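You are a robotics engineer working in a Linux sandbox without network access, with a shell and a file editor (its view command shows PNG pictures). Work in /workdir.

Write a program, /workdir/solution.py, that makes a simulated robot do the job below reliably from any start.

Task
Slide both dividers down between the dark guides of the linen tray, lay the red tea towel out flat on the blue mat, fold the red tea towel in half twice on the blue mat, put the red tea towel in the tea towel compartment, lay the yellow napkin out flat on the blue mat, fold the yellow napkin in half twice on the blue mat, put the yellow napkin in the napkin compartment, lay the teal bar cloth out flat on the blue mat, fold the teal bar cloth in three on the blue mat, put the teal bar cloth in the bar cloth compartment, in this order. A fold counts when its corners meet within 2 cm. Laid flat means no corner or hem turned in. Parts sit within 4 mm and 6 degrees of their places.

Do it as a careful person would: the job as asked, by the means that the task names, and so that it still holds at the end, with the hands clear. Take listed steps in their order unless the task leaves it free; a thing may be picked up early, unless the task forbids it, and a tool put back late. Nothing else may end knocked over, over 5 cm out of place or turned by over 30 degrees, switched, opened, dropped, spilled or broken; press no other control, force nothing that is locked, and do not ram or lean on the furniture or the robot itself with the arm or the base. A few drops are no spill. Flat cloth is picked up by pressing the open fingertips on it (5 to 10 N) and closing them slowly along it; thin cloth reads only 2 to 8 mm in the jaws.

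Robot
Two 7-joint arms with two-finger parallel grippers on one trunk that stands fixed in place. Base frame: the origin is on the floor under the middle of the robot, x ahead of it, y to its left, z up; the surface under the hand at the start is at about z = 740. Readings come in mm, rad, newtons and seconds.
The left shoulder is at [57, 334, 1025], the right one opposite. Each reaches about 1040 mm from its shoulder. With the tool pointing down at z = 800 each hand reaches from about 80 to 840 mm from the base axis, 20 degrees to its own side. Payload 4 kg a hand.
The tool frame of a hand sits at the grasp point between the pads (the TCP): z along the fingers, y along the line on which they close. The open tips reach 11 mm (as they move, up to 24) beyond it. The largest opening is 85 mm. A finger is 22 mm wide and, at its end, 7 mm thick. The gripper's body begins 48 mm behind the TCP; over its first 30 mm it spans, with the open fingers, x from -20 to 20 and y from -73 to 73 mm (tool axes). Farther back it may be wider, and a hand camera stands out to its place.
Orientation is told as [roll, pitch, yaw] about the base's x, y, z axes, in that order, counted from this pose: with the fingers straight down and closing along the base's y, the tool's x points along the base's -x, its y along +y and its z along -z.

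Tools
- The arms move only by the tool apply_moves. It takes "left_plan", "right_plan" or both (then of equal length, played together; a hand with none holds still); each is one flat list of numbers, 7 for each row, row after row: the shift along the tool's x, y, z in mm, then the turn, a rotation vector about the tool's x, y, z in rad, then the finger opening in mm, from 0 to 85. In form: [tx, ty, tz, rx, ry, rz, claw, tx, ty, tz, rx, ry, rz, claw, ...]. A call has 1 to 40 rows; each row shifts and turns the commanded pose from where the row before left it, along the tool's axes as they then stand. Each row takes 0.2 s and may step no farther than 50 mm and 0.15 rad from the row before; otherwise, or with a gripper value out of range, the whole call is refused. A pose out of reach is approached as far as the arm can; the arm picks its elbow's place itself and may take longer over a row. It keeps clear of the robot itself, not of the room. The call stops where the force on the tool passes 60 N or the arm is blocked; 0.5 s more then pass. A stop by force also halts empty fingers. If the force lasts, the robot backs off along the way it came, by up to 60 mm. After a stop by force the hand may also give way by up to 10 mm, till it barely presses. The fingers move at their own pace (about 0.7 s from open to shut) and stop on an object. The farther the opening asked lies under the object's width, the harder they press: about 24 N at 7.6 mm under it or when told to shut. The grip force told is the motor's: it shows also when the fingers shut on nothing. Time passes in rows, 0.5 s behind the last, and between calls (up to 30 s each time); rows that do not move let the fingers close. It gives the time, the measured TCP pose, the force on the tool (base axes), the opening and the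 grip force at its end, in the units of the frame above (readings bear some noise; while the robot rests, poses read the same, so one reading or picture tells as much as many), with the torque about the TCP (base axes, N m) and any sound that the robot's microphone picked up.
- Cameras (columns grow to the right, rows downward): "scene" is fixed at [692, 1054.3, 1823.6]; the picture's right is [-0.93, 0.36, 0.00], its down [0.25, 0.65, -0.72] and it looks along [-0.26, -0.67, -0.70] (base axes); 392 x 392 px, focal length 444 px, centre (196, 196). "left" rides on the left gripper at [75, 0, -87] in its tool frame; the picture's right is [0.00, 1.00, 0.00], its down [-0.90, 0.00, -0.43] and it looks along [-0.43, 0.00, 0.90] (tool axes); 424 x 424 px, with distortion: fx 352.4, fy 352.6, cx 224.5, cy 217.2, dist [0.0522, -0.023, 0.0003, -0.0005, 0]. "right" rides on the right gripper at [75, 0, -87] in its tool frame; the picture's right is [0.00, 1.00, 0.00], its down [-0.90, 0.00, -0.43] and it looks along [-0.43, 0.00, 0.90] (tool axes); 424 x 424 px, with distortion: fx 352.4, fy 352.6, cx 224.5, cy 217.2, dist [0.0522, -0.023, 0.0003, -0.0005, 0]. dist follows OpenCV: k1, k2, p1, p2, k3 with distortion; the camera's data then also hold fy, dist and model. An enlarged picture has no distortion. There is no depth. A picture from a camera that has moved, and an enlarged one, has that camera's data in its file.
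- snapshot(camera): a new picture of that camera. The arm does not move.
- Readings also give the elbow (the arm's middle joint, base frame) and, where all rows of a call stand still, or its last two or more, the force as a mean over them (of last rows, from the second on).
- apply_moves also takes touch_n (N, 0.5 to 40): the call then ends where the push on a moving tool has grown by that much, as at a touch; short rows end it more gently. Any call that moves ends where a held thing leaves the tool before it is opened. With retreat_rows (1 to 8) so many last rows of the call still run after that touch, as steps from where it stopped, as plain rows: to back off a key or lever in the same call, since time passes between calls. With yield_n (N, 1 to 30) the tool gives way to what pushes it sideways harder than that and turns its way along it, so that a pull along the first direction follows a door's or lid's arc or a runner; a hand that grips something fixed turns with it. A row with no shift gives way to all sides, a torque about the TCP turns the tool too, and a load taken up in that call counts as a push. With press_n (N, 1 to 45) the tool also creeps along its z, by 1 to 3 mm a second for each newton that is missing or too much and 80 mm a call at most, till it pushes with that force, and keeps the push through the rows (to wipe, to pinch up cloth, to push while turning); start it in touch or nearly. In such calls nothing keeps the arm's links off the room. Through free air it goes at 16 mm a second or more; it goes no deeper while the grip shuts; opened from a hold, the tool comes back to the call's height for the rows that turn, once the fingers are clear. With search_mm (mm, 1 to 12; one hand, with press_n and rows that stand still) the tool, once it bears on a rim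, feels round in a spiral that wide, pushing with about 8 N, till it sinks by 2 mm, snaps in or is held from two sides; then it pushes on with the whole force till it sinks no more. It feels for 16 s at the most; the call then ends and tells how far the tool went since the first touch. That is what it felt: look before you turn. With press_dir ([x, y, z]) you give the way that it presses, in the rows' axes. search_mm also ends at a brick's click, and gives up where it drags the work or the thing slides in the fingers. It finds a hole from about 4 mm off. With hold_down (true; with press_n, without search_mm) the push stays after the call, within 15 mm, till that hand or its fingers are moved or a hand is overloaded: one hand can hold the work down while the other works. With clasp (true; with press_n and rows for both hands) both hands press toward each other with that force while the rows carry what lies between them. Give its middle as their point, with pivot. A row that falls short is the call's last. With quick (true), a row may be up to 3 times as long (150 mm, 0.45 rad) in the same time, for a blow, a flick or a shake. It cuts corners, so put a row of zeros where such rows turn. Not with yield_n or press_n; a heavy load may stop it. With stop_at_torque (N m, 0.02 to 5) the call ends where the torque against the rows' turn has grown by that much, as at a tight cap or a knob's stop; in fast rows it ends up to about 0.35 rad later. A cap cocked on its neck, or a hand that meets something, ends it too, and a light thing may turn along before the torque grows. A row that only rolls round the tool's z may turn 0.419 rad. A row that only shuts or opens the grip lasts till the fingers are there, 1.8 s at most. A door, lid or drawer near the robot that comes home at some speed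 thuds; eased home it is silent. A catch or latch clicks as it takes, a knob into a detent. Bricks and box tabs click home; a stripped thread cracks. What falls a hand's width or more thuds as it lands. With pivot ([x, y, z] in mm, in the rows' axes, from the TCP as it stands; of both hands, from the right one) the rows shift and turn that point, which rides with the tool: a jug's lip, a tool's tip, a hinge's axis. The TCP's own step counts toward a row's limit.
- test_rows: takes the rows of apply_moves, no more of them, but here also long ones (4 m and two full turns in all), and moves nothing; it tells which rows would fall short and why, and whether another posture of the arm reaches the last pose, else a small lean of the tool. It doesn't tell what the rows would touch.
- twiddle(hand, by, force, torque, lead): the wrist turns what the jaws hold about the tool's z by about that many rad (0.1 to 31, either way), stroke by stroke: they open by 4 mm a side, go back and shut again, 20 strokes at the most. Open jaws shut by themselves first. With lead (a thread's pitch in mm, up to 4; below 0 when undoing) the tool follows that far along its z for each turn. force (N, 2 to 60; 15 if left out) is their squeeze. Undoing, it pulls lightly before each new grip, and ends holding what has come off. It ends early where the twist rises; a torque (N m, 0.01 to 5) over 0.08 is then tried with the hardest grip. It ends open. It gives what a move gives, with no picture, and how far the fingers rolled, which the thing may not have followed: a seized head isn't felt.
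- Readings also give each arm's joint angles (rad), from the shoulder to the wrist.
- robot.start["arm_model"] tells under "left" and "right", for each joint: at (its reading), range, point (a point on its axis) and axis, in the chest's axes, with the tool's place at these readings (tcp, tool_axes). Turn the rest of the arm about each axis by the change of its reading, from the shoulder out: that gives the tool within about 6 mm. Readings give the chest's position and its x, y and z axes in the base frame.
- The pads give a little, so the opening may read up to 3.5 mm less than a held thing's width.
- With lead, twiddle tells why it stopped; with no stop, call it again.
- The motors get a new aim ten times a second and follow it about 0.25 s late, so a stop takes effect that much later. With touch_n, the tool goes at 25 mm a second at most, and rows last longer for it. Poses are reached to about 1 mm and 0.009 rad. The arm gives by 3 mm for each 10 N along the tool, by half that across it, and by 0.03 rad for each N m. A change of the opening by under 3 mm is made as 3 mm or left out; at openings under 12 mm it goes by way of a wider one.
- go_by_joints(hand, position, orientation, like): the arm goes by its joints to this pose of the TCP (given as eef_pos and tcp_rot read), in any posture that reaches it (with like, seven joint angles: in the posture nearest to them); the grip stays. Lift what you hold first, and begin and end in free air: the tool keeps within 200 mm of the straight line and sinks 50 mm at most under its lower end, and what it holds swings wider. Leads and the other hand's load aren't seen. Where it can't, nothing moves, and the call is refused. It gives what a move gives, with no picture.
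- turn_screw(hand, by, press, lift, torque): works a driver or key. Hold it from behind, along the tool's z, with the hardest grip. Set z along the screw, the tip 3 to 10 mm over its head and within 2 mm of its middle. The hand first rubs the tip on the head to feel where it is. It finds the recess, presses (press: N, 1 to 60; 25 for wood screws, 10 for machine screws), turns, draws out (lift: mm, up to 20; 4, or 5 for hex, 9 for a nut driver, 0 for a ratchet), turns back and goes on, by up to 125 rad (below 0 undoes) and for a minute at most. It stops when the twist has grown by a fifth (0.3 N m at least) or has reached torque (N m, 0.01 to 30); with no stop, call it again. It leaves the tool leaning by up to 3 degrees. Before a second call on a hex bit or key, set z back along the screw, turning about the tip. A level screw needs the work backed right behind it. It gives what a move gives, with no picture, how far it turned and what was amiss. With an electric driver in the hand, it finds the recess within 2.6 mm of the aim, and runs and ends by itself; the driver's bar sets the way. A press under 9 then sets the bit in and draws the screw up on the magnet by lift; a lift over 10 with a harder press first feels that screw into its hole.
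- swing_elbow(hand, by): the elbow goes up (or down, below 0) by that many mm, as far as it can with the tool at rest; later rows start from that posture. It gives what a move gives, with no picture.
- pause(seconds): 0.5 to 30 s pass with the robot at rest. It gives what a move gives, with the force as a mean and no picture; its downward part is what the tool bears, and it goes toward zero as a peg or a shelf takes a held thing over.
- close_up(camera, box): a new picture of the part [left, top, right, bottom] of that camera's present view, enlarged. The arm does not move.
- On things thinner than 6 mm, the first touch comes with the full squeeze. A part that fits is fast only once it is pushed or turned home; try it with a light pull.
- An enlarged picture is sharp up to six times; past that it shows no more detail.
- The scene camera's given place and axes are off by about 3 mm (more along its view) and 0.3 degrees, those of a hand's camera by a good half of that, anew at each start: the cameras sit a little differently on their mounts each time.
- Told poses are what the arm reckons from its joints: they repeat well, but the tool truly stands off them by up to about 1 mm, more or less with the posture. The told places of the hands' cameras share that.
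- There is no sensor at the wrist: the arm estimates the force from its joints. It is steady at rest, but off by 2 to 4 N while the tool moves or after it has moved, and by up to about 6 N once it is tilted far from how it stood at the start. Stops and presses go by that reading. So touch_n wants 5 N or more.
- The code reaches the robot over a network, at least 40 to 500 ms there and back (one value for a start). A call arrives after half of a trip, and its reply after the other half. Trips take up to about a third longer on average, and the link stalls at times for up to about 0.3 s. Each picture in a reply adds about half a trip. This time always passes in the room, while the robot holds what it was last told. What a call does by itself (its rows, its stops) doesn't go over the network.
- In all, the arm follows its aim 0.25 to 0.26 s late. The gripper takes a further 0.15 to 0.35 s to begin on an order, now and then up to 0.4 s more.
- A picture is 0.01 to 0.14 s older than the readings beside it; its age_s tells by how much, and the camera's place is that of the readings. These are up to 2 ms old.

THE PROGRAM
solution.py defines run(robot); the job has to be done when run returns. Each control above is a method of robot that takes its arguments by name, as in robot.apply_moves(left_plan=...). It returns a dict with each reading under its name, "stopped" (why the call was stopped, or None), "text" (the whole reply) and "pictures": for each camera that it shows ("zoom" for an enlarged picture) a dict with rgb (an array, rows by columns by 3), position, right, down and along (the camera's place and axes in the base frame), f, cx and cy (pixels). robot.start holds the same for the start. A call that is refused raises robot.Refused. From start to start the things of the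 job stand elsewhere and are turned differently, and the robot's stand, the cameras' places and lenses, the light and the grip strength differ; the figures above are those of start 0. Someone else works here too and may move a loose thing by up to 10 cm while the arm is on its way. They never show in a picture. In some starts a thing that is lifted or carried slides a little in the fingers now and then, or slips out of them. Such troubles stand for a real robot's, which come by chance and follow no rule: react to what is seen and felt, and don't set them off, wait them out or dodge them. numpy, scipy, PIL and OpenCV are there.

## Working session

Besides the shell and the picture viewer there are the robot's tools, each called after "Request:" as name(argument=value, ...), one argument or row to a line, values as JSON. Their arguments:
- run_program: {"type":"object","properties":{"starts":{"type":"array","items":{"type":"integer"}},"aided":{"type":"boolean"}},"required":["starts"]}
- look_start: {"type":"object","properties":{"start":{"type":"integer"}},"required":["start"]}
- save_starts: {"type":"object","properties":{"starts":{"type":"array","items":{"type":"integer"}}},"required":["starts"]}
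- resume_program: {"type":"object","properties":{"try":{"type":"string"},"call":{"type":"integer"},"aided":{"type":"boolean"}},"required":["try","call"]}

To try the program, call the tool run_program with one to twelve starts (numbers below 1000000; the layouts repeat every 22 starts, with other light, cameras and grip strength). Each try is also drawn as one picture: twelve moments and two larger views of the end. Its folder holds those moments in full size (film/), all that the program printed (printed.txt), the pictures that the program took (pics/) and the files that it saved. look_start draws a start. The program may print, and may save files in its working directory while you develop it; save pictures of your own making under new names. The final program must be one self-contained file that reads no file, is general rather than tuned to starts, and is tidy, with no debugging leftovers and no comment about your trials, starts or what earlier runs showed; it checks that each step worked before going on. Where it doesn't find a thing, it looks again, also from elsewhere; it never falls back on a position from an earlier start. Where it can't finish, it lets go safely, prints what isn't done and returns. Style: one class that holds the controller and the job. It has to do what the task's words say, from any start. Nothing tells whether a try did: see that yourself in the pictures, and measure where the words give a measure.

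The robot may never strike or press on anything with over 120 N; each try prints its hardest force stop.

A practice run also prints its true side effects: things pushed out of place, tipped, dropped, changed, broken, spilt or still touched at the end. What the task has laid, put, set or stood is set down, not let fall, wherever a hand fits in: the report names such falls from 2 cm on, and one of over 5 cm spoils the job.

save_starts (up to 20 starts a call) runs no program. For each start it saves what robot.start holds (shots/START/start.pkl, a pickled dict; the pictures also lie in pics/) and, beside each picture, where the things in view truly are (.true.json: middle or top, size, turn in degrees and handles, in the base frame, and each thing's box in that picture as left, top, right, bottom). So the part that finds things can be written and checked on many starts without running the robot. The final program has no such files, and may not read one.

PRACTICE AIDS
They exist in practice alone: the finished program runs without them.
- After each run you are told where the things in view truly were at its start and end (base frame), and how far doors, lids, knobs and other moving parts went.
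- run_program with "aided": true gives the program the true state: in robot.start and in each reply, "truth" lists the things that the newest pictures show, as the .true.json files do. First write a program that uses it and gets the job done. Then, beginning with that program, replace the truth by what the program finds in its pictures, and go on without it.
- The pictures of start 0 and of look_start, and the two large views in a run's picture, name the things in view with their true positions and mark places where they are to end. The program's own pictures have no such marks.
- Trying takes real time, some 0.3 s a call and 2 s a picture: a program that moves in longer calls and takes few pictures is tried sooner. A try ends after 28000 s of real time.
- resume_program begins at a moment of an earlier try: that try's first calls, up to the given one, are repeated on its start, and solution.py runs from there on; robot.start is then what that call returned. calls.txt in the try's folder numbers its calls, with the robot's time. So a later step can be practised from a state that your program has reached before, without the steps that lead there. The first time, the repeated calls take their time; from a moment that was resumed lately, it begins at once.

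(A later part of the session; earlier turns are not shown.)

Request:
run_program(
  starts=[22,23,24,25,26,27,28,29,30,31,32,33],
  aided=true,
)

```text
start 22: the program ran to its end; ended at 378 s after 159 calls; force stops 0; side effects: none; picture: runs/043_start22/film.png
truly, at the start (base frame, mm): bamboo divider middle [712.0, -68.0, 766.0], turned -89.0 degrees; bamboo divider middle [762.0, -68.0, 766.0], turned -89.0 degrees; red tea towel middle [656.0, 425.0, 757.0], its own corners [[727.0, 494.0, 741.0], [773.0, 451.0, 748.0], [735.0, 358.0, 741.0], [574.0, 442.0, 745.0]], 23% lying open; blue mat top [440.0, 10.0, 742.0], turned -90.0 degrees; tea towel compartment top [676.0, -410.0, 748.0], turned -90.0 degrees; yellow napkin middle [392.0, 437.0, 756.0], its own corners [[359.0, 529.0, 741.0], [352.0, 403.0, 742.0], [441.0, 320.0, 741.0], [436.0, 550.0, 741.0]], 37% lying open; napkin compartment top [495.0, -410.0, 748.0], turned -90.0 degrees; teal bar cloth middle [699.0, 153.0, 764.0], its own corners [[766.0, 145.0, 744.0], [678.0, 99.0, 745.0], [760.0, 135.0, 763.0], [671.0, 265.0, 743.0]], 26% lying open; bar cloth compartment top [344.0, -410.0, 748.0], turned -90.0 degrees; bamboo linen tray middle [525.0, -410.0, 764.0], turned -90.0 degrees
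truly, at the end (base frame, mm): bamboo divider middle [712.0, -68.0, 766.0], turned -89.0 degrees; bamboo divider middle [762.0, -68.0, 766.0], turned -89.0 degrees; red tea towel middle [647.0, -328.0, 766.0], its own corners [[613.0, -154.0, 744.0], [545.0, -195.0, 743.0], [572.0, -511.0, 749.0], [689.0, -420.0, 749.0]], 36% lying open; blue mat top [440.0, 10.0, 742.0], turned -90.0 degrees; tea towel compartment top [676.0, -410.0, 748.0], turned -90.0 degrees; yellow napkin middle [392.0, 437.0, 756.0], its own corners [[359.0, 529.0, 741.0], [352.0, 403.0, 742.0], [441.0, 320.0, 741.0], [436.0, 550.0, 741.0]], 37% lying open; napkin compartment top [495.0, -410.0, 748.0], turned -90.0 degrees; teal bar cloth middle [699.0, 153.0, 764.0], its own corners [[766.0, 145.0, 744.0], [678.0, 99.0, 745.0], [760.0, 135.0, 763.0], [671.0, 265.0, 743.0]], 26% lying open; bar cloth compartment top [344.0, -410.0, 748.0], turned -90.0 degrees; bamboo linen tray middle [525.0, -410.0, 764.0], turned -90.0 degrees; divider rest middle [737.0, -68.0, 750.0], turned -89.0 degrees

start 23: the program ran to its end; ended at 363 s after 158 calls; force stops 0; side effects: none; picture: runs/043_start23/film.png
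truly, at the start (base frame, mm): bamboo divider middle [743.0, -114.0, 766.0], turned -101.0 degrees; bamboo divider middle [792.0, -124.0, 766.0], turned -101.0 degrees; red tea towel middle [656.0, 362.0, 758.0], its own corners [[732.0, 419.0, 741.0], [763.0, 350.0, 741.0], [724.0, 280.0, 741.0], [620.0, 453.0, 742.0]], 23% lying open; blue mat top [490.0, -40.0, 742.0], turned -90.0 degrees; tea towel compartment top [726.0, -460.0, 748.0], turned -90.0 degrees; yellow napkin middle [430.0, 330.0, 755.0], its own corners [[402.0, 426.0, 741.0], [385.0, 292.0, 743.0], [434.0, 267.0, 758.0], [477.0, 432.0, 741.0]], 33% lying open; napkin compartment top [545.0, -460.0, 748.0], turned -90.0 degrees; teal bar cloth middle [764.0, 107.0, 762.0], its own corners [[835.0, 109.0, 744.0], [753.0, 18.0, 746.0], [820.0, 66.0, 760.0], [694.0, 223.0, 746.0]], 27% lying open; bar cloth compartment top [394.0, -460.0, 748.0], turned -90.0 degrees; bamboo linen tray middle [575.0, -460.0, 764.0], turned -90.0 degrees
truly, at the end (base frame, mm): bamboo divider middle [743.0, -114.0, 766.0], turned -101.0 degrees; bamboo divider middle [792.0, -124.0, 766.0], turned -101.0 degrees; red tea towel middle [656.0, 362.0, 758.0], its own corners [[732.0, 419.0, 741.0], [763.0, 350.0, 741.0], [724.0, 280.0, 741.0], [620.0, 453.0, 742.0]], 23% lying open; blue mat top [490.0, -40.0, 742.0], turned -90.0 degrees; tea towel compartment top [726.0, -460.0, 748.0], turned -90.0 degrees; yellow napkin middle [543.0, -408.0, 764.0], its own corners [[594.0, -336.0, 756.0], [598.0, -332.0, 753.0], [617.0, -500.0, 754.0], [614.0, -496.0, 753.0]], 29% lying open; napkin compartment top [545.0, -460.0, 748.0], turned -90.0 degrees; teal bar cloth middle [764.0, 107.0, 762.0], its own corners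 [[835.0, 109.0, 744.0], [753.0, 18.0, 746.0], [820.0, 66.0, 760.0], [694.0, 223.0, 746.0]], 27% lying open; bar cloth compartment top [394.0, -460.0, 748.0], turned -90.0 degrees; bamboo linen tray middle [575.0, -460.0, 764.0], turned -90.0 degrees

start 24: the program ran to its end; ended at 491 s after 185 calls; force stops 0; side effects: none; picture: runs/043_start24/film.png
truly, at the start (base frame, mm): bamboo divider middle [711.0, -56.0, 766.0], turned -65.0 degrees; bamboo divider middle [757.0, -35.0, 766.0], turned -65.0 degrees; red tea towel middle [654.0, 419.0, 755.0], its own corners [[726.0, 487.0, 741.0], [770.0, 435.0, 741.0], [735.0, 330.0, 741.0], [550.0, 465.0, 743.0]], 25% lying open; blue mat top [440.0, 10.0, 742.0], turned -90.0 degrees; tea towel compartment top [676.0, -410.0, 748.0], turned -90.0 degrees; yellow napkin middle [379.0, 402.0, 758.0], its own corners [[377.0, 485.0, 741.0], [338.0, 364.0, 742.0], [397.0, 299.0, 754.0], [420.0, 491.0, 741.0]], 28% lying open; napkin compartment top [495.0, -410.0, 748.0], turned -90.0 degrees; teal bar cloth middle [728.0, 152.0, 765.0], its own corners [[793.0, 160.0, 744.0], [719.0, 98.0, 745.0], [790.0, 156.0, 766.0], [673.0, 251.0, 743.0]], 24% lying open; bar cloth compartment top [344.0, -410.0, 748.0], turned -90.0 degrees; bamboo linen tray middle [525.0, -410.0, 764.0], turned -90.0 degrees; divider rest middle [734.0, -46.0, 750.0], turned -65.0 degrees
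truly, at the end (base frame, mm): bamboo divider middle [711.0, -56.0, 766.0], turned -65.0 degrees; bamboo divider middle [757.0, -35.0, 766.0], turned -65.0 degrees; red tea towel middle [669.0, -457.0, 758.0], its own corners [[658.0, -492.0, 749.0], [613.0, -542.0, 752.0], [608.0, -570.0, 785.0], [580.0, -381.0, 749.0]], 27% lying open; blue mat top [440.0, 10.0, 742.0], turned -90.0 degrees; tea towel compartment top [680.0, -434.0, 748.0], turned -93.0 degrees; yellow napkin middle [378.0, 401.0, 757.0], its own corners [[365.0, 485.0, 741.0], [340.0, 364.0, 742.0], [397.0, 298.0, 754.0], [415.0, 503.0, 741.0]], 29% lying open; napkin compartment top [499.0, -425.0, 748.0], turned -93.0 degrees; teal bar cloth middle [728.0, 152.0, 765.0], its own corners [[793.0, 160.0, 744.0], [719.0, 98.0, 745.0], [790.0, 156.0, 766.0], [673.0, 251.0, 743.0]], 24% lying open; bar cloth compartment top [348.0, -418.0, 748.0], turned -93.0 degrees; bamboo linen tray middle [529.0, -427.0, 764.0], turned -93.0 degrees

start 25: the program ran to its end; ended at 267 s after 108 calls; force stops 0; side effects: none; picture: runs/043_start25/film.png
truly, at the start (base frame, mm): bamboo divider middle [692.0, -176.0, 766.0], turned -81.0 degrees; bamboo divider middle [742.0, -168.0, 766.0], turned -81.0 degrees; red tea towel middle [682.0, 337.0, 759.0], its own corners [[765.0, 388.0, 741.0], [808.0, 345.0, 741.0], [750.0, 287.0, 741.0], [547.0, 354.0, 741.0]], 26% lying open; blue mat top [440.0, -90.0, 742.0], turned -90.0 degrees; tea towel compartment top [676.0, -510.0, 748.0], turned -90.0 degrees; yellow napkin middle [405.0, 322.0, 756.0], its own corners [[330.0, 390.0, 741.0], [383.0, 275.0, 743.0], [509.0, 236.0, 741.0], [401.0, 430.0, 742.0]], 36% lying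 open; napkin compartment top [495.0, -510.0, 748.0], turned -90.0 degrees; teal bar cloth middle [761.0, 68.0, 761.0], its own corners [[820.0, 80.0, 750.0], [759.0, -16.0, 745.0], [827.0, 65.0, 754.0], [681.0, 166.0, 743.0]], 25% lying open; bar cloth compartment top [344.0, -510.0, 748.0], turned -90.0 degrees; bamboo linen tray middle [525.0, -510.0, 764.0], turned -90.0 degrees; divider rest middle [717.0, -172.0, 750.0], turned -81.0 degrees
truly, at the end (base frame, mm): bamboo divider middle [692.0, -176.0, 766.0], turned -81.0 degrees; bamboo divider middle [742.0, -168.0, 766.0], turned -81.0 degrees; red tea towel middle [682.0, 337.0, 759.0], its own corners [[765.0, 388.0, 741.0], [808.0, 345.0, 741.0], [750.0, 287.0, 741.0], [547.0, 354.0, 741.0]], 26% lying open; blue mat top [440.0, -90.0, 742.0], turned -90.0 degrees; tea towel compartment top [676.0, -510.0, 748.0], turned -90.0 degrees; yellow napkin middle [495.0, -492.0, 758.0], its own corners [[575.0, -409.0, 749.0], [499.0, -519.0, 749.0], [575.0, -572.0, 749.0], [570.0, -575.0, 756.0]], 28% lying open; napkin compartment top [495.0, -510.0, 748.0], turned -90.0 degrees; teal bar cloth middle [761.0, 68.0, 761.0], its own corners [[820.0, 80.0, 750.0], [759.0, -16.0, 745.0], [827.0, 65.0, 754.0], [681.0, 166.0, 743.0]], 25% lying open; bar cloth compartment top [344.0, -510.0, 748.0], turned -90.0 degrees; bamboo linen tray middle [525.0, -510.0, 764.0], turned -90.0 degrees

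start 26: the program ran to its end; ended at 308 s after 137 calls; force stops 0; side effects: none; picture: runs/043_start26/film.png
truly, at the start (base frame, mm): bamboo divider middle [699.0, -155.0, 766.0], turned -109.0 degrees; bamboo divider middle [747.0, -171.0, 766.0], turned -109.0 degrees; red tea towel middle [635.0, 327.0, 758.0], its own corners [[724.0, 353.0, 741.0], [736.0, 281.0, 741.0], [690.0, 246.0, 743.0], [520.0, 373.0, 741.0]], 23% lying open; blue mat top [440.0, -90.0, 742.0], turned -90.0 degrees; tea towel compartment top [676.0, -510.0, 748.0], turned -90.0 degrees; yellow napkin middle [360.0, 354.0, 754.0], its own corners [[301.0, 429.0, 741.0], [333.0, 314.0, 742.0], [389.0, 319.0, 777.0], [365.0, 485.0, 741.0]], 38% lying open; napkin compartment top [495.0, -510.0, 748.0], turned -90.0 degrees; teal bar cloth middle [730.0, 55.0, 764.0], its own corners [[795.0, 49.0, 744.0], [712.0, 0.0, 745.0], [790.0, 42.0, 764.0], [703.0, 166.0, 744.0]], 25% lying open; bar cloth compartment top [344.0, -510.0, 748.0], turned -90.0 degrees
truly, at the end (base frame, mm): bamboo divider middle [699.0, -155.0, 766.0], turned -109.0 degrees; bamboo divider middle [747.0, -171.0, 766.0], turned -109.0 degrees; red tea towel middle [635.0, 327.0, 758.0], its own corners [[724.0, 353.0, 741.0], [736.0, 281.0, 741.0], [690.0, 246.0, 743.0], [520.0, 373.0, 741.0]], 23% lying open; blue mat top [440.0, -90.0, 742.0], turned -90.0 degrees; tea towel compartment top [676.0, -510.0, 748.0], turned -90.0 degrees; yellow napkin middle [360.0, 354.0, 754.0], its own corners [[301.0, 429.0, 741.0], [333.0, 314.0, 742.0], [389.0, 319.0, 777.0], [365.0, 485.0, 741.0]], 38% lying open; napkin compartment top [495.0, -510.0, 748.0], turned -90.0 degrees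; teal bar cloth middle [424.0, 52.0, 752.0], its own corners [[488.0, 161.0, 745.0], [504.0, 132.0, 751.0], [469.0, 65.0, 764.0], [267.0, 57.0, 745.0]], 50% lying open; bar cloth compartment top [344.0, -510.0, 748.0], turned -90.0 degrees; divider rest middle [723.0, -163.0, 750.0], turned -109.0 degrees
EXC Stuck('the teal bar cloth does not lie flat')

start 27: the program ran to its end; ended at 335 s after 135 calls; force stops 0; side effects: none; picture: runs/043_start27/film.png
truly, at the start (base frame, mm): bamboo divider middle [714.0, -142.0, 766.0], turned -99.0 degrees; bamboo divider middle [763.0, -150.0, 766.0], turned -99.0 degrees; red tea towel middle [634.0, 351.0, 758.0], its own corners [[725.0, 367.0, 741.0], [753.0, 306.0, 741.0], [673.0, 256.0, 741.0], [524.0, 395.0, 741.0]], 24% lying open; blue mat top [440.0, -90.0, 742.0], turned -90.0 degrees; tea towel compartment top [676.0, -510.0, 748.0], turned -90.0 degrees; yellow napkin middle [363.0, 344.0, 756.0], its own corners [[308.0, 414.0, 741.0], [327.0, 292.0, 743.0], [379.0, 293.0, 763.0], [418.0, 431.0, 741.0]], 30% lying open; napkin compartment top [495.0, -510.0, 748.0], turned -90.0 degrees; teal bar cloth middle [735.0, 51.0, 767.0], its own corners [[800.0, 75.0, 743.0], [723.0, 1.0, 744.0], [797.0, 62.0, 783.0], [684.0, 157.0, 743.0]], 27% lying open; bar cloth compartment top [344.0, -510.0, 748.0], turned -90.0 degrees; bamboo linen tray middle [525.0, -510.0, 764.0], turned -90.0 degrees; divider rest middle [739.0, -146.0, 750.0], turned -99.0 degrees
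truly, at the end (base frame, mm): bamboo divider middle [714.0, -142.0, 766.0], turned -99.0 degrees; bamboo divider middle [763.0, -150.0, 766.0], turned -99.0 degrees; red tea towel middle [634.0, 351.0, 758.0], its own corners [[725.0, 367.0, 741.0], [753.0, 306.0, 741.0], [673.0, 256.0, 741.0], [524.0, 395.0, 741.0]], 24% lying open; blue mat top [440.0, -90.0, 742.0], turned -90.0 degrees; tea towel compartment top [676.0, -510.0, 748.0], turned -90.0 degrees; yellow napkin middle [383.0, -27.0, 747.0], its own corners [[391.0, 152.0, 748.0], [549.0, -53.0, 743.0], [345.0, -135.0, 749.0], [375.0, -21.0, 746.0]], 70% lying open; napkin compartment top [495.0, -510.0, 748.0], turned -90.0 degrees; teal bar cloth middle [735.0, 51.0, 767.0], its own corners [[800.0, 75.0, 743.0], [723.0, 1.0, 744.0], [797.0, 62.0, 783.0], [684.0, 157.0, 743.0]], 27% lying open; bar cloth compartment top [344.0, -510.0, 748.0], turned -90.0 degrees; divider rest middle [739.0, -146.0, 750.0], turned -99.0 degrees
EXC Stuck('the yellow napkin does not lie flat')

start 28: the program ran to its end; ended at 292 s after 132 calls; force stops 0; side effects: none; picture: runs/043_start28/film.png
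truly, at the start (base frame, mm): bamboo divider middle [695.0, 100.0, 766.0], turned -96.0 degrees; bamboo divider middle [745.0, 95.0, 766.0], turned -96.0 degrees; red tea towel middle [673.0, 631.0, 757.0], its own corners [[758.0, 675.0, 741.0], [796.0, 627.0, 741.0], [730.0, 548.0, 741.0], [534.0, 645.0, 741.0]], 26% lying open; tea towel compartment top [676.0, -210.0, 748.0], turned -90.0 degrees; yellow napkin middle [354.0, 641.0, 756.0], its own corners [[327.0, 733.0, 741.0], [307.0, 609.0, 742.0], [457.0, 544.0, 741.0], [392.0, 754.0, 743.0]], 37% lying open; napkin compartment top [495.0, -210.0, 748.0], turned -90.0 degrees; teal bar cloth middle [753.0, 364.0, 764.0], its own corners [[821.0, 357.0, 744.0], [735.0, 313.0, 745.0], [816.0, 349.0, 772.0], [729.0, 476.0, 743.0]], 26% lying open; bamboo linen tray middle [525.0, -210.0, 764.0], turned -90.0 degrees
truly, at the end (base frame, mm): bamboo divider middle [695.0, 100.0, 766.0], turned -96.0 degrees; bamboo divider middle [745.0, 95.0, 766.0], turned -96.0 degrees; red tea towel middle [675.0, -158.0, 763.0], its own corners [[598.0, -231.0, 752.0], [623.0, -77.0, 789.0], [615.0, -287.0, 751.0], [606.0, -288.0, 749.0]], 27% lying open; blue mat top [440.0, 210.0, 742.0], turned -90.0 degrees; tea towel compartment top [676.0, -210.0, 748.0], turned -90.0 degrees; yellow napkin middle [354.0, 641.0, 756.0], its own corners [[327.0, 733.0, 741.0], [307.0, 609.0, 742.0], [457.0, 544.0, 741.0], [392.0, 754.0, 743.0]], 37% lying open; napkin compartment top [495.0, -210.0, 748.0], turned -90.0 degrees; teal bar cloth middle [753.0, 364.0, 764.0], its own corners [[821.0, 357.0, 744.0], [735.0, 313.0, 745.0], [816.0, 349.0, 772.0], [729.0, 476.0, 743.0]], 26% lying open; bar cloth compartment top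 [344.0, -210.0, 748.0], turned -90.0 degrees; bamboo linen tray middle [525.0, -210.0, 764.0], turned -90.0 degrees; divider rest middle [720.0, 98.0, 750.0], turned -96.0 degrees

start 29: the program ran to its end; ended at 227 s after 105 calls; force stops 0; side effects: none; picture: runs/043_start29/film.png
truly, at the start (base frame, mm): bamboo divider middle [719.0, -91.0, 766.0], turned -89.0 degrees; bamboo divider middle [769.0, -90.0, 766.0], turned -89.0 degrees; red tea towel middle [657.0, 391.0, 756.0], its own corners [[744.0, 446.0, 741.0], [776.0, 400.0, 747.0], [711.0, 297.0, 741.0], [520.0, 414.0, 741.0]], 26% lying open; blue mat top [490.0, -40.0, 742.0], turned -90.0 degrees; tea towel compartment top [726.0, -460.0, 748.0], turned -90.0 degrees; yellow napkin middle [386.0, 358.0, 754.0], its own corners [[361.0, 448.0, 741.0], [349.0, 323.0, 742.0], [443.0, 237.0, 741.0], [426.0, 473.0, 741.0]], 37% lying open; napkin compartment top [545.0, -460.0, 748.0], turned -90.0 degrees; teal bar cloth middle [806.0, 103.0, 762.0], its own corners [[868.0, 118.0, 743.0], [797.0, 29.0, 744.0], [870.0, 92.0, 747.0], [753.0, 225.0, 744.0]], 26% lying open; bar cloth compartment top [394.0, -460.0, 748.0], turned -90.0 degrees; bamboo linen tray middle [575.0, -460.0, 764.0], turned -90.0 degrees; divider rest middle [744.0, -90.0, 750.0], turned -89.0 degrees
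truly, at the end (base frame, mm): bamboo divider middle [719.0, -91.0, 766.0], turned -89.0 degrees; bamboo divider middle [768.0, -90.0, 766.0], turned -89.0 degrees; red tea towel middle [657.0, 391.0, 756.0], its own corners [[744.0, 446.0, 741.0], [776.0, 400.0, 747.0], [711.0, 297.0, 741.0], [520.0, 414.0, 741.0]], 26% lying open; blue mat top [490.0, -40.0, 742.0], turned -90.0 degrees; tea towel compartment top [726.0, -460.0, 748.0], turned -90.0 degrees; yellow napkin middle [386.0, 358.0, 754.0], its own corners [[361.0, 448.0, 741.0], [349.0, 323.0, 742.0], [443.0, 237.0, 741.0], [426.0, 473.0, 741.0]], 37% lying open; napkin compartment top [545.0, -460.0, 748.0], turned -90.0 degrees; teal bar cloth middle [437.0, -438.0, 758.0], its own corners [[407.0, -323.0, 790.0], [469.0, -481.0, 751.0], [378.0, -558.0, 751.0], [408.0, -334.0, 780.0]], 46% lying open; bar cloth compartment top [394.0, -460.0, 748.0], turned -90.0 degrees; bamboo linen tray middle [575.0, -460.0, 764.0], turned -90.0 degrees

start 30: the program ran to its end; ended at 386 s after 135 calls; force stops 0; side effects: none; picture: runs/043_start30/film.png
truly, at the start (base frame, mm): bamboo divider middle [677.0, -122.0, 766.0], turned -85.0 degrees; bamboo divider middle [727.0, -118.0, 766.0], turned -85.0 degrees; red tea towel middle [688.0, 349.0, 758.0], its own corners [[764.0, 408.0, 741.0], [805.0, 365.0, 745.0], [734.0, 301.0, 754.0], [554.0, 365.0, 741.0]], 25% lying open; blue mat top [440.0, -40.0, 742.0], turned -90.0 degrees; tea towel compartment top [676.0, -460.0, 748.0], turned -90.0 degrees; yellow napkin middle [404.0, 351.0, 757.0], its own corners [[381.0, 439.0, 741.0], [351.0, 309.0, 742.0], [431.0, 243.0, 742.0], [447.0, 455.0, 742.0]], 33% lying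 open; napkin compartment top [495.0, -460.0, 748.0], turned -90.0 degrees; teal bar cloth middle [732.0, 127.0, 763.0], its own corners [[790.0, 148.0, 743.0], [723.0, 70.0, 743.0], [797.0, 123.0, 754.0], [692.0, 239.0, 746.0]], 26% lying open; bar cloth compartment top [344.0, -460.0, 748.0], turned -90.0 degrees; divider rest middle [702.0, -120.0, 750.0], turned -85.0 degrees; bamboo linen tray middle [525.0, -460.0, 764.0], turned -90.0 degrees
truly, at the end (base frame, mm): bamboo divider middle [677.0, -122.0, 766.0], turned -85.0 degrees; bamboo divider middle [727.0, -118.0, 766.0], turned -85.0 degrees; red tea towel middle [503.0, -144.0, 751.0], its own corners [[598.0, -35.0, 749.0], [616.0, -12.0, 745.0], [328.0, -70.0, 748.0], [339.0, -154.0, 743.0]], 44% lying open; blue mat top [440.0, -40.0, 742.0], turned -90.0 degrees; tea towel compartment top [676.0, -460.0, 748.0], turned -90.0 degrees; yellow napkin middle [404.0, 351.0, 757.0], its own corners [[381.0, 439.0, 741.0], [351.0, 309.0, 742.0], [431.0, 243.0, 741.0], [447.0, 455.0, 742.0]], 33% lying open; napkin compartment top [495.0, -460.0, 748.0], turned -90.0 degrees; teal bar cloth middle [732.0, 127.0, 763.0], its own corners [[790.0, 148.0, 743.0], [723.0, 70.0, 743.0], [797.0, 123.0, 754.0], [682.0, 236.0, 743.0]], 26% lying open; bar cloth compartment top [344.0, -460.0, 748.0], turned -90.0 degrees; divider rest middle [702.0, -120.0, 750.0], turned -85.0 degrees; bamboo linen tray middle [525.0, -460.0, 764.0], turned -90.0 degrees
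EXC Stuck('the red tea towel does not lie flat')

start 31: the program ran to its end; ended at 447 s after 175 calls; force stops 0; side effects: none; picture: runs/043_start31/film.png
truly, at the start (base frame, mm): bamboo divider middle [666.0, -57.0, 766.0], turned -90.0 degrees; bamboo divider middle [716.0, -57.0, 766.0], turned -90.0 degrees; red tea towel middle [699.0, 417.0, 757.0], its own corners [[768.0, 482.0, 741.0], [818.0, 433.0, 756.0], [770.0, 338.0, 741.0], [577.0, 389.0, 747.0]], 23% lying open; blue mat top [440.0, 10.0, 742.0], turned -90.0 degrees; tea towel compartment top [676.0, -410.0, 748.0], turned -90.0 degrees; yellow napkin middle [418.0, 394.0, 755.0], its own corners [[352.0, 459.0, 741.0], [391.0, 345.0, 742.0], [505.0, 291.0, 741.0], [457.0, 522.0, 741.0]], 38% lying open; napkin compartment top [495.0, -410.0, 748.0], turned -90.0 degrees; teal bar cloth middle [738.0, 157.0, 761.0], its own corners [[797.0, 169.0, 753.0], [738.0, 81.0, 747.0], [804.0, 145.0, 747.0], [666.0, 253.0, 744.0]], 26% lying open; bar cloth compartment top [344.0, -410.0, 748.0], turned -90.0 degrees; bamboo linen tray middle [525.0, -410.0, 764.0], turned -90.0 degrees; divider rest middle [691.0, -57.0, 750.0], turned -90.0 degrees
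truly, at the end (base frame, mm): bamboo divider middle [666.0, -57.0, 766.0], turned -90.0 degrees; bamboo divider middle [716.0, -57.0, 766.0], turned -90.0 degrees; red tea towel middle [699.0, 417.0, 757.0], its own corners [[768.0, 482.0, 741.0], [818.0, 433.0, 756.0], [770.0, 338.0, 741.0], [577.0, 389.0, 747.0]], 23% lying open; blue mat top [440.0, 10.0, 742.0], turned -90.0 degrees; tea towel compartment top [676.0, -410.0, 748.0], turned -90.0 degrees; yellow napkin middle [445.0, -37.0, 748.0], its own corners [[327.0, -121.0, 743.0], [451.0, 90.0, 743.0], [522.0, -98.0, 762.0], [516.0, -118.0, 748.0]], 48% lying open; napkin compartment top [495.0, -410.0, 748.0], turned -90.0 degrees; teal bar cloth middle [738.0, 157.0, 761.0], its own corners [[797.0, 169.0, 753.0], [738.0, 81.0, 747.0], [804.0, 145.0, 747.0], [666.0, 253.0, 744.0]], 26% lying open; bar cloth compartment top [344.0, -410.0, 748.0], turned -90.0 degrees; bamboo linen tray middle [525.0, -410.0, 764.0], turned -90.0 degrees

start 32: the program ran to its end; ended at 383 s after 132 calls; force stops 0; side effects: none; picture: runs/043_start32/film.png
truly, at the start (base frame, mm): bamboo divider middle [738.0, -247.0, 766.0], turned -92.0 degrees; bamboo divider middle [788.0, -248.0, 766.0], turned -92.0 degrees; red tea towel middle [638.0, 249.0, 757.0], its own corners [[732.0, 296.0, 741.0], [762.0, 239.0, 745.0], [671.0, 126.0, 741.0], [484.0, 271.0, 745.0]], 26% lying open; blue mat top [490.0, -140.0, 742.0], turned -90.0 degrees; tea towel compartment top [726.0, -560.0, 748.0], turned -90.0 degrees; yellow napkin middle [391.0, 241.0, 755.0], its own corners [[360.0, 334.0, 741.0], [354.0, 203.0, 741.0], [439.0, 118.0, 741.0], [437.0, 353.0, 741.0]], 36% lying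 open; napkin compartment top [545.0, -560.0, 748.0], turned -90.0 degrees; teal bar cloth middle [782.0, 27.0, 763.0], its own corners [[840.0, 48.0, 743.0], [773.0, -30.0, 743.0], [847.0, 23.0, 754.0], [742.0, 139.0, 746.0]], 26% lying open; bar cloth compartment top [394.0, -560.0, 748.0], turned -90.0 degrees; divider rest middle [763.0, -247.0, 750.0], turned -92.0 degrees; bamboo linen tray middle [575.0, -560.0, 764.0], turned -90.0 degrees
truly, at the end (base frame, mm): bamboo divider middle [738.0, -247.0, 766.0], turned -92.0 degrees; bamboo divider middle [788.0, -248.0, 766.0], turned -92.0 degrees; red tea towel middle [485.0, -241.0, 747.0], its own corners [[431.0, -126.0, 743.0], [606.0, -260.0, 743.0], [536.0, -93.0, 757.0], [355.0, -221.0, 743.0]], 51% lying open; blue mat top [490.0, -140.0, 742.0], turned -90.0 degrees; tea towel compartment top [726.0, -560.0, 748.0], turned -90.0 degrees; yellow napkin middle [391.0, 241.0, 755.0], its own corners [[360.0, 334.0, 741.0], [354.0, 203.0, 741.0], [440.0, 119.0, 741.0], [436.0, 353.0, 741.0]], 36% lying open; napkin compartment top [545.0, -560.0, 748.0], turned -90.0 degrees; teal bar cloth middle [782.0, 27.0, 763.0], its own corners [[840.0, 48.0, 743.0], [773.0, -30.0, 743.0], [847.0, 23.0, 754.0], [742.0, 139.0, 746.0]], 26% lying open; bar cloth compartment top [394.0, -560.0, 748.0], turned -90.0 degrees; divider rest middle [763.0, -247.0, 750.0], turned -92.0 degrees; bamboo linen tray middle [575.0, -560.0, 764.0], turned -90.0 degrees
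EXC Stuck('the red tea towel does not lie flat')

start 33: the program ran to its end; ended at 356 s after 132 calls; force stops 0; side effects: none; picture: runs/043_start33/film.png
truly, at the start (base frame, mm): bamboo divider middle [675.0, -35.0, 766.0], turned -95.0 degrees; bamboo divider middle [725.0, -39.0, 766.0], turned -95.0 degrees; red tea towel middle [659.0, 399.0, 756.0], its own corners [[733.0, 462.0, 741.0], [771.0, 413.0, 741.0], [734.0, 328.0, 744.0], [523.0, 409.0, 741.0]], 25% lying open; blue mat top [440.0, 10.0, 742.0], turned -90.0 degrees; tea towel compartment top [676.0, -410.0, 748.0], turned -90.0 degrees; yellow napkin middle [340.0, 385.0, 756.0], its own corners [[298.0, 452.0, 741.0], [294.0, 324.0, 743.0], [390.0, 267.0, 744.0], [398.0, 448.0, 741.0]], 34% lying open; napkin compartment top [495.0, -410.0, 748.0], turned -90.0 degrees; teal bar cloth middle [730.0, 153.0, 767.0], its own corners [[789.0, 167.0, 744.0], [705.0, 96.0, 744.0], [777.0, 131.0, 778.0], [678.0, 249.0, 743.0]], 25% lying open; bar cloth compartment top [344.0, -410.0, 748.0], turned -90.0 degrees; bamboo linen tray middle [525.0, -410.0, 764.0], turned -90.0 degrees; divider rest middle [700.0, -37.0, 750.0], turned -95.0 degrees
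truly, at the end (base frame, mm): bamboo divider middle [675.0, -35.0, 766.0], turned -95.0 degrees; bamboo divider middle [725.0, -39.0, 766.0], turned -95.0 degrees; red tea towel middle [659.0, 399.0, 756.0], its own corners [[733.0, 462.0, 741.0], [771.0, 413.0, 741.0], [734.0, 328.0, 744.0], [523.0, 409.0, 741.0]], 25% lying open; blue mat top [440.0, 10.0, 742.0], turned -90.0 degrees; tea towel compartment top [676.0, -410.0, 748.0], turned -90.0 degrees; yellow napkin middle [430.0, 9.0, 744.0], its own corners [[564.0, -129.0, 744.0], [557.0, 140.0, 743.0], [296.0, 141.0, 743.0], [318.0, -100.0, 761.0]], 97% lying open; napkin compartment top [495.0, -410.0, 748.0], turned -90.0 degrees; teal bar cloth middle [730.0, 153.0, 767.0], its own corners [[789.0, 167.0, 744.0], [705.0, 96.0, 744.0], [777.0, 131.0, 778.0], [678.0, 249.0, 743.0]], 25% lying open; bar cloth compartment top [344.0, -410.0, 748.0], turned -90.0 degrees; divider rest middle [700.0, -37.0, 750.0], turned -95.0 degrees; bamboo linen tray middle [525.0, -410.0, 764.0], turned -90.0 degrees
EXC Stuck('the yellow napkin does not lie flat')
```

```bash
cd /workdir; for r in runs/043_*; do echo "$r lays $(grep -c '> lay_by_two' $r/log.txt) drags $(grep -c '> drag_out' $r/log.txt) reach $(grep -c 'out of reach' $r/log.txt)"; grep -E "RES|EXC|Error|Stuck" $r/log.txt | cut -c1-190 | sed 's/np.float64//g'; done
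```

```text
runs/043_start22 lays 4 drags 2 reach 1
[101   266  529] RES flat (0.97, 754.0, [[562, 201, 743], [299, 195, 754], [299, -212, 743], [569, -201, 743]]) shear -1.0 [[545.34 185.79], [ 545.44 -165.21]]
[101   266  529] RES side [112.38  15.85] trail [1. 0.]
[113   285  575] RES 1 [[328, 243, 754], [293, 236, 753], [296, -169, 743], [298, -161, 746]] top 763.0 open 0.49 [36. 36.  8.  8.]
[131   319  651] RES 2 [[212, -26, 736], [299, -165, 750], [295, -174, 743], [297, -166, 745]] top 775.0 open 0.34 170.0
[140   339  682] RES slid [[208, 61, 732], [303, -100, 750], [297, -112, 743], [299, -104, 745]] top 772.0 open 0.36 195.0
[159   378  791] RES put [[613, -154, 744], [545, -195, 743], [572, -511, 749], [689, -420, 749]] 359.0 359.0
runs/043_start23 lays 6 drags 1 reach 0
[109   254  483] RES flat (0.96, 755.0, [[345, 134, 750], [349, -130, 750], [608, -140, 751], [603, 128, 755]]) shear 1.5 [[362.45 114.74], [ 362.97 -115.26]]
[109   254  483] RES side [-112.88    1.79] trail [-1. -0.]
[121   284  556] RES 1 [[451, 141, 751], [459, -122, 753], [473, -131, 761], [470, 137, 753]] top 763.0 open 0.44 [19. 17. 17. 19.]
[139   321  645] RES 2 [[518, -20, 746], [462, -122, 754], [476, -129, 760], [472, -124, 758]] top 774.0 open 0.3 117.0
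[158   363  775] RES put [[594, -336, 756], [598, -332, 753], [617, -500, 754], [614, -496, 753]] 169.0 169.0
runs/043_start24 lays 6 drags 2 reach 3
[127   354  704] RES flat (0.96, 752.0, [[557, -214, 744], [317, -194, 743], [293, 201, 743], [561, 196, 743]]) shear 1.2 [[312.47 185.43], [ 311.9  -163.57]]
[127   354  704] RES side [-114.31   15.53] trail [1. 0.]
[139   380  768] RES 1 [[313, -184, 755], [306, -155, 743], [299, 246, 747], [280, 227, 754]] top 762.0 open 0.5 [30. 30. 27. 27.]
[157   421  854] RES 2 [[309, -178, 755], [303, -149, 743], [328, -177, 749], [220, -2, 738]] top 777.0 open 0.32 206.0
[166   444  889] RES slid [[296, -97, 755], [292, -68, 743], [316, -98, 749], [219, 83, 738]] top 770.0 open 0.32 205.0
[185   491 1004] RES put [[658, -492, 749], [613, -542, 752], [608, -570, 785], [580, -381, 749]] 191.0 194.0
runs/043_start25 lays 2 drags 1 reach 0
[ 59   147  212] RES flat (0.97, 751.0, [[293, 122, 744], [297, -152, 743], [557, -155, 743], [563, 112, 746]]) shear -1.0 [[542.9  100.43], [ 543.48 -134.57]]
[ 59   147  212] RES side [114.69   1.24] trail [-1. -0.]
[ 71   181  279] RES 1 [[425, 100, 743], [425, -173, 743], [427, -178, 743], [425, 95, 743]] top 760.0 open 0.48 [5. 5. 5. 5.]
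[ 89   220  357] RES 2 [[475, -24, 743], [425, -169, 743], [428, -173, 743], [418, -173, 757]] top 776.0 open 0.33 160.0
[108   266  477] RES put [[575, -409, 749], [499, -519, 749], [575, -572, 749], [570, -575, 756]] 166.0 166.0
runs/043_start26 lays 8 drags 1 reach 0
[137   308  572] EXC Traceback (most recent call last):
    q = c.spread(colour, 8); c.log('RES flat', c.true(colour, True), 'shear %.1f' % shear(q), short(c.pinched))
    raise Stuck(f"the {CLOTHS[colour]['name']} does not lie flat")
job.Stuck: the teal bar cloth does not lie flat
runs/043_start27 lays 8 drags 1 reach 0
[135   335  645] EXC Traceback (most recent call last):
    q = c.spread(colour, 8); c.log('RES flat', c.true(colour, True), 'shear %.1f' % shear(q), short(c.pinched))
    raise Stuck(f"the {CLOTHS[colour]['name']} does not lie flat")
job.Stuck: the yellow napkin does not lie flat
runs/043_start28 lays 2 drags 2 reach 2
[ 74   166  279] RES flat (0.98, 752.0, [[289, 3, 743], [561, 7, 743], [565, 413, 743], [292, 411, 750]]) shear -1.4 [[544.41  21.48], [308.41  21.71]]
[ 74   166  279] RES side [  -0.72 -185.75] trail [1. 0.]
[ 86   195  330] RES 1 [[299, 27, 747], [302, 32, 748], [302, 446, 745], [290, 440, 752]] top 761.0 open 0.5 [ 6.  6. 13. 13.]
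[104   232  413] RES 2 [[298, 28, 743], [301, 33, 744], [310, 32, 756], [301, 25, 747]] top 775.0 open 0.25 13.0
[113   252  445] RES slid [[312, 89, 744], [314, 94, 744], [322, 95, 756], [315, 87, 747]] top 776.0 open 0.25 12.0
[132   292  547] RES put [[598, -231, 752], [623, -77, 789], [615, -287, 751], [606, -288, 749]] 212.0 215.0
runs/043_start29 lays 2 drags 1 reach 0
[ 61   142  240] RES flat (1.0, 750.0, [[341, 117, 745], [339, -123, 745], [581, -122, 745], [581, 127, 745]]) shear -0.8 [[361.83 107.33], [ 362.19 -107.67]]
[ 73   159  272] RES 1 [[345, 126, 745], [340, -116, 745], [402, -106, 758], [410, 130, 759]] top 761.0 open 0.63 [65. 63. 63. 65.]
[ 86   185  307] RES 2 [[342, 129, 745], [339, -112, 745], [402, -106, 758], [409, 130, 759]] top 761.0 open 0.64 [67. 63. 63. 67.]
[105   226  400] RES put [[407, -323, 790], [469, -481, 751], [378, -558, 751], [408, -334, 780]] 237.0 240.0
runs/043_start30 lays 8 drags 1 reach 8
[135   386  921] EXC Traceback (most recent call last):
    q = c.spread(colour, 8); c.log('RES flat', c.true(colour, True), 'shear %.1f' % shear(q), short(c.pinched))
    raise Stuck(f"the {CLOTHS[colour]['name']} does not lie flat")
job.Stuck: the red tea towel does not lie flat
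runs/043_start31 lays 7 drags 1 reach 0
[119   324  580] RES flat (0.98, 752.0, [[301, -131, 743], [295, 143, 743], [562, 144, 743], [549, -125, 750]]) shear -0.1 [[312.16 116.93], [ 312.3  -117.07]]
[119   324  580] RES side [-114.35   -4.91] trail [-1. -0.]
[132   357  647] RES 1 [[319, -122, 743], [327, 151, 743], [529, 151, 743], [528, -118, 750]] top 762.0 open 0.78 shear -0.0
[150   393  749] RES 2 [[319, -114, 743], [460, 83, 743], [523, -113, 767], [526, -122, 749]] top 779.0 open 0.48 [204. 206.   9.   9.]
[159   414  779] RES slid [[318, -113, 743], [454, 94, 743], [517, -107, 764], [526, -122, 749]] top 773.0 open 0.5 [199. 211.  17.  17.]
[175   447  854] RES put [[327, -121, 743], [451, 90, 743], [522, -98, 762], [516, -118, 748]] 245.0 245.0
runs/043_start32 lays 7 drags 2 reach 3
[132   383  820] EXC Traceback (most recent call last):
    q = c.spread(colour, 8); c.log('RES flat', c.true(colour, True), 'shear %.1f' % shear(q), short(c.pinched))
    raise Stuck(f"the {CLOTHS[colour]['name']} does not lie flat")
job.Stuck: the red tea towel does not lie flat
runs/043_start33 lays 8 drags 1 reach 0
[132   356  717] EXC Traceback (most recent call last):
    q = c.spread(colour, 8); c.log('RES flat', c.true(colour, True), 'shear %.1f' % shear(q), short(c.pinched))
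    raise Stuck(f"the {CLOTHS[colour]['name']} does not lie flat")
job.Stuck: the yellow napkin does not lie flat
```

```bash
cd /workdir; ls; ls dev runs | head -120
```

```text
dev
pics
runs
shots
solution.py
start0
dev:
__pycache__
base.py
build.sh
corners.py
dbg.py
fit_true.py
job.py
job_v1.py
old_p5.txt
p1_head.py
p2_core.py
p3_tray.py
p4_cloth.py
p5_fold.py
peeks.py
rep.sh
rows.py
scenes0.png
scenes1.png
sheet.py
show.py
t1.py
t2.py
t3.py
v.png
v2.png
vis.py

runs:
003_start0
004_start0
004_start1
004_start10
004_start17
004_start2
004_start6
005_start0
005_start1
005_start2
006_start2
007_start0
007_start1
007_start10
007_start17
007_start2
007_start6
008_start0
008_start1
008_start10
008_start11
008_start2
008_start3
008_start4
008_start5
008_start6
008_start7
008_start8
008_start9
009_start10
010_start10
011_start5
012_start7
013_start7
014_start7
015_start7
016_start7
017_start7
018_start7
019_start7
020_start7
021_start7
022_start0
022_start1
022_start10
022_start11
022_start2
022_start3
022_start4
022_start5
022_start6
022_start7
022_start8
022_start9
023_start9
024_start9
025_start9
026_start9
027_start10
027_start13
027_start15
027_start19
027_start2
027_start6
028_start1
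028_start11
028_start28
028_start3
028_start4
028_start5
028_start6
028_start7
028_start8
028_start9
029_start1
029_start10
029_start2
029_start4
029_start6
030_start0
030_start2
030_start6
031_start1
031_start10
031_start13
031_start4
032_start8
033_start9
034_start8
035_start9
```

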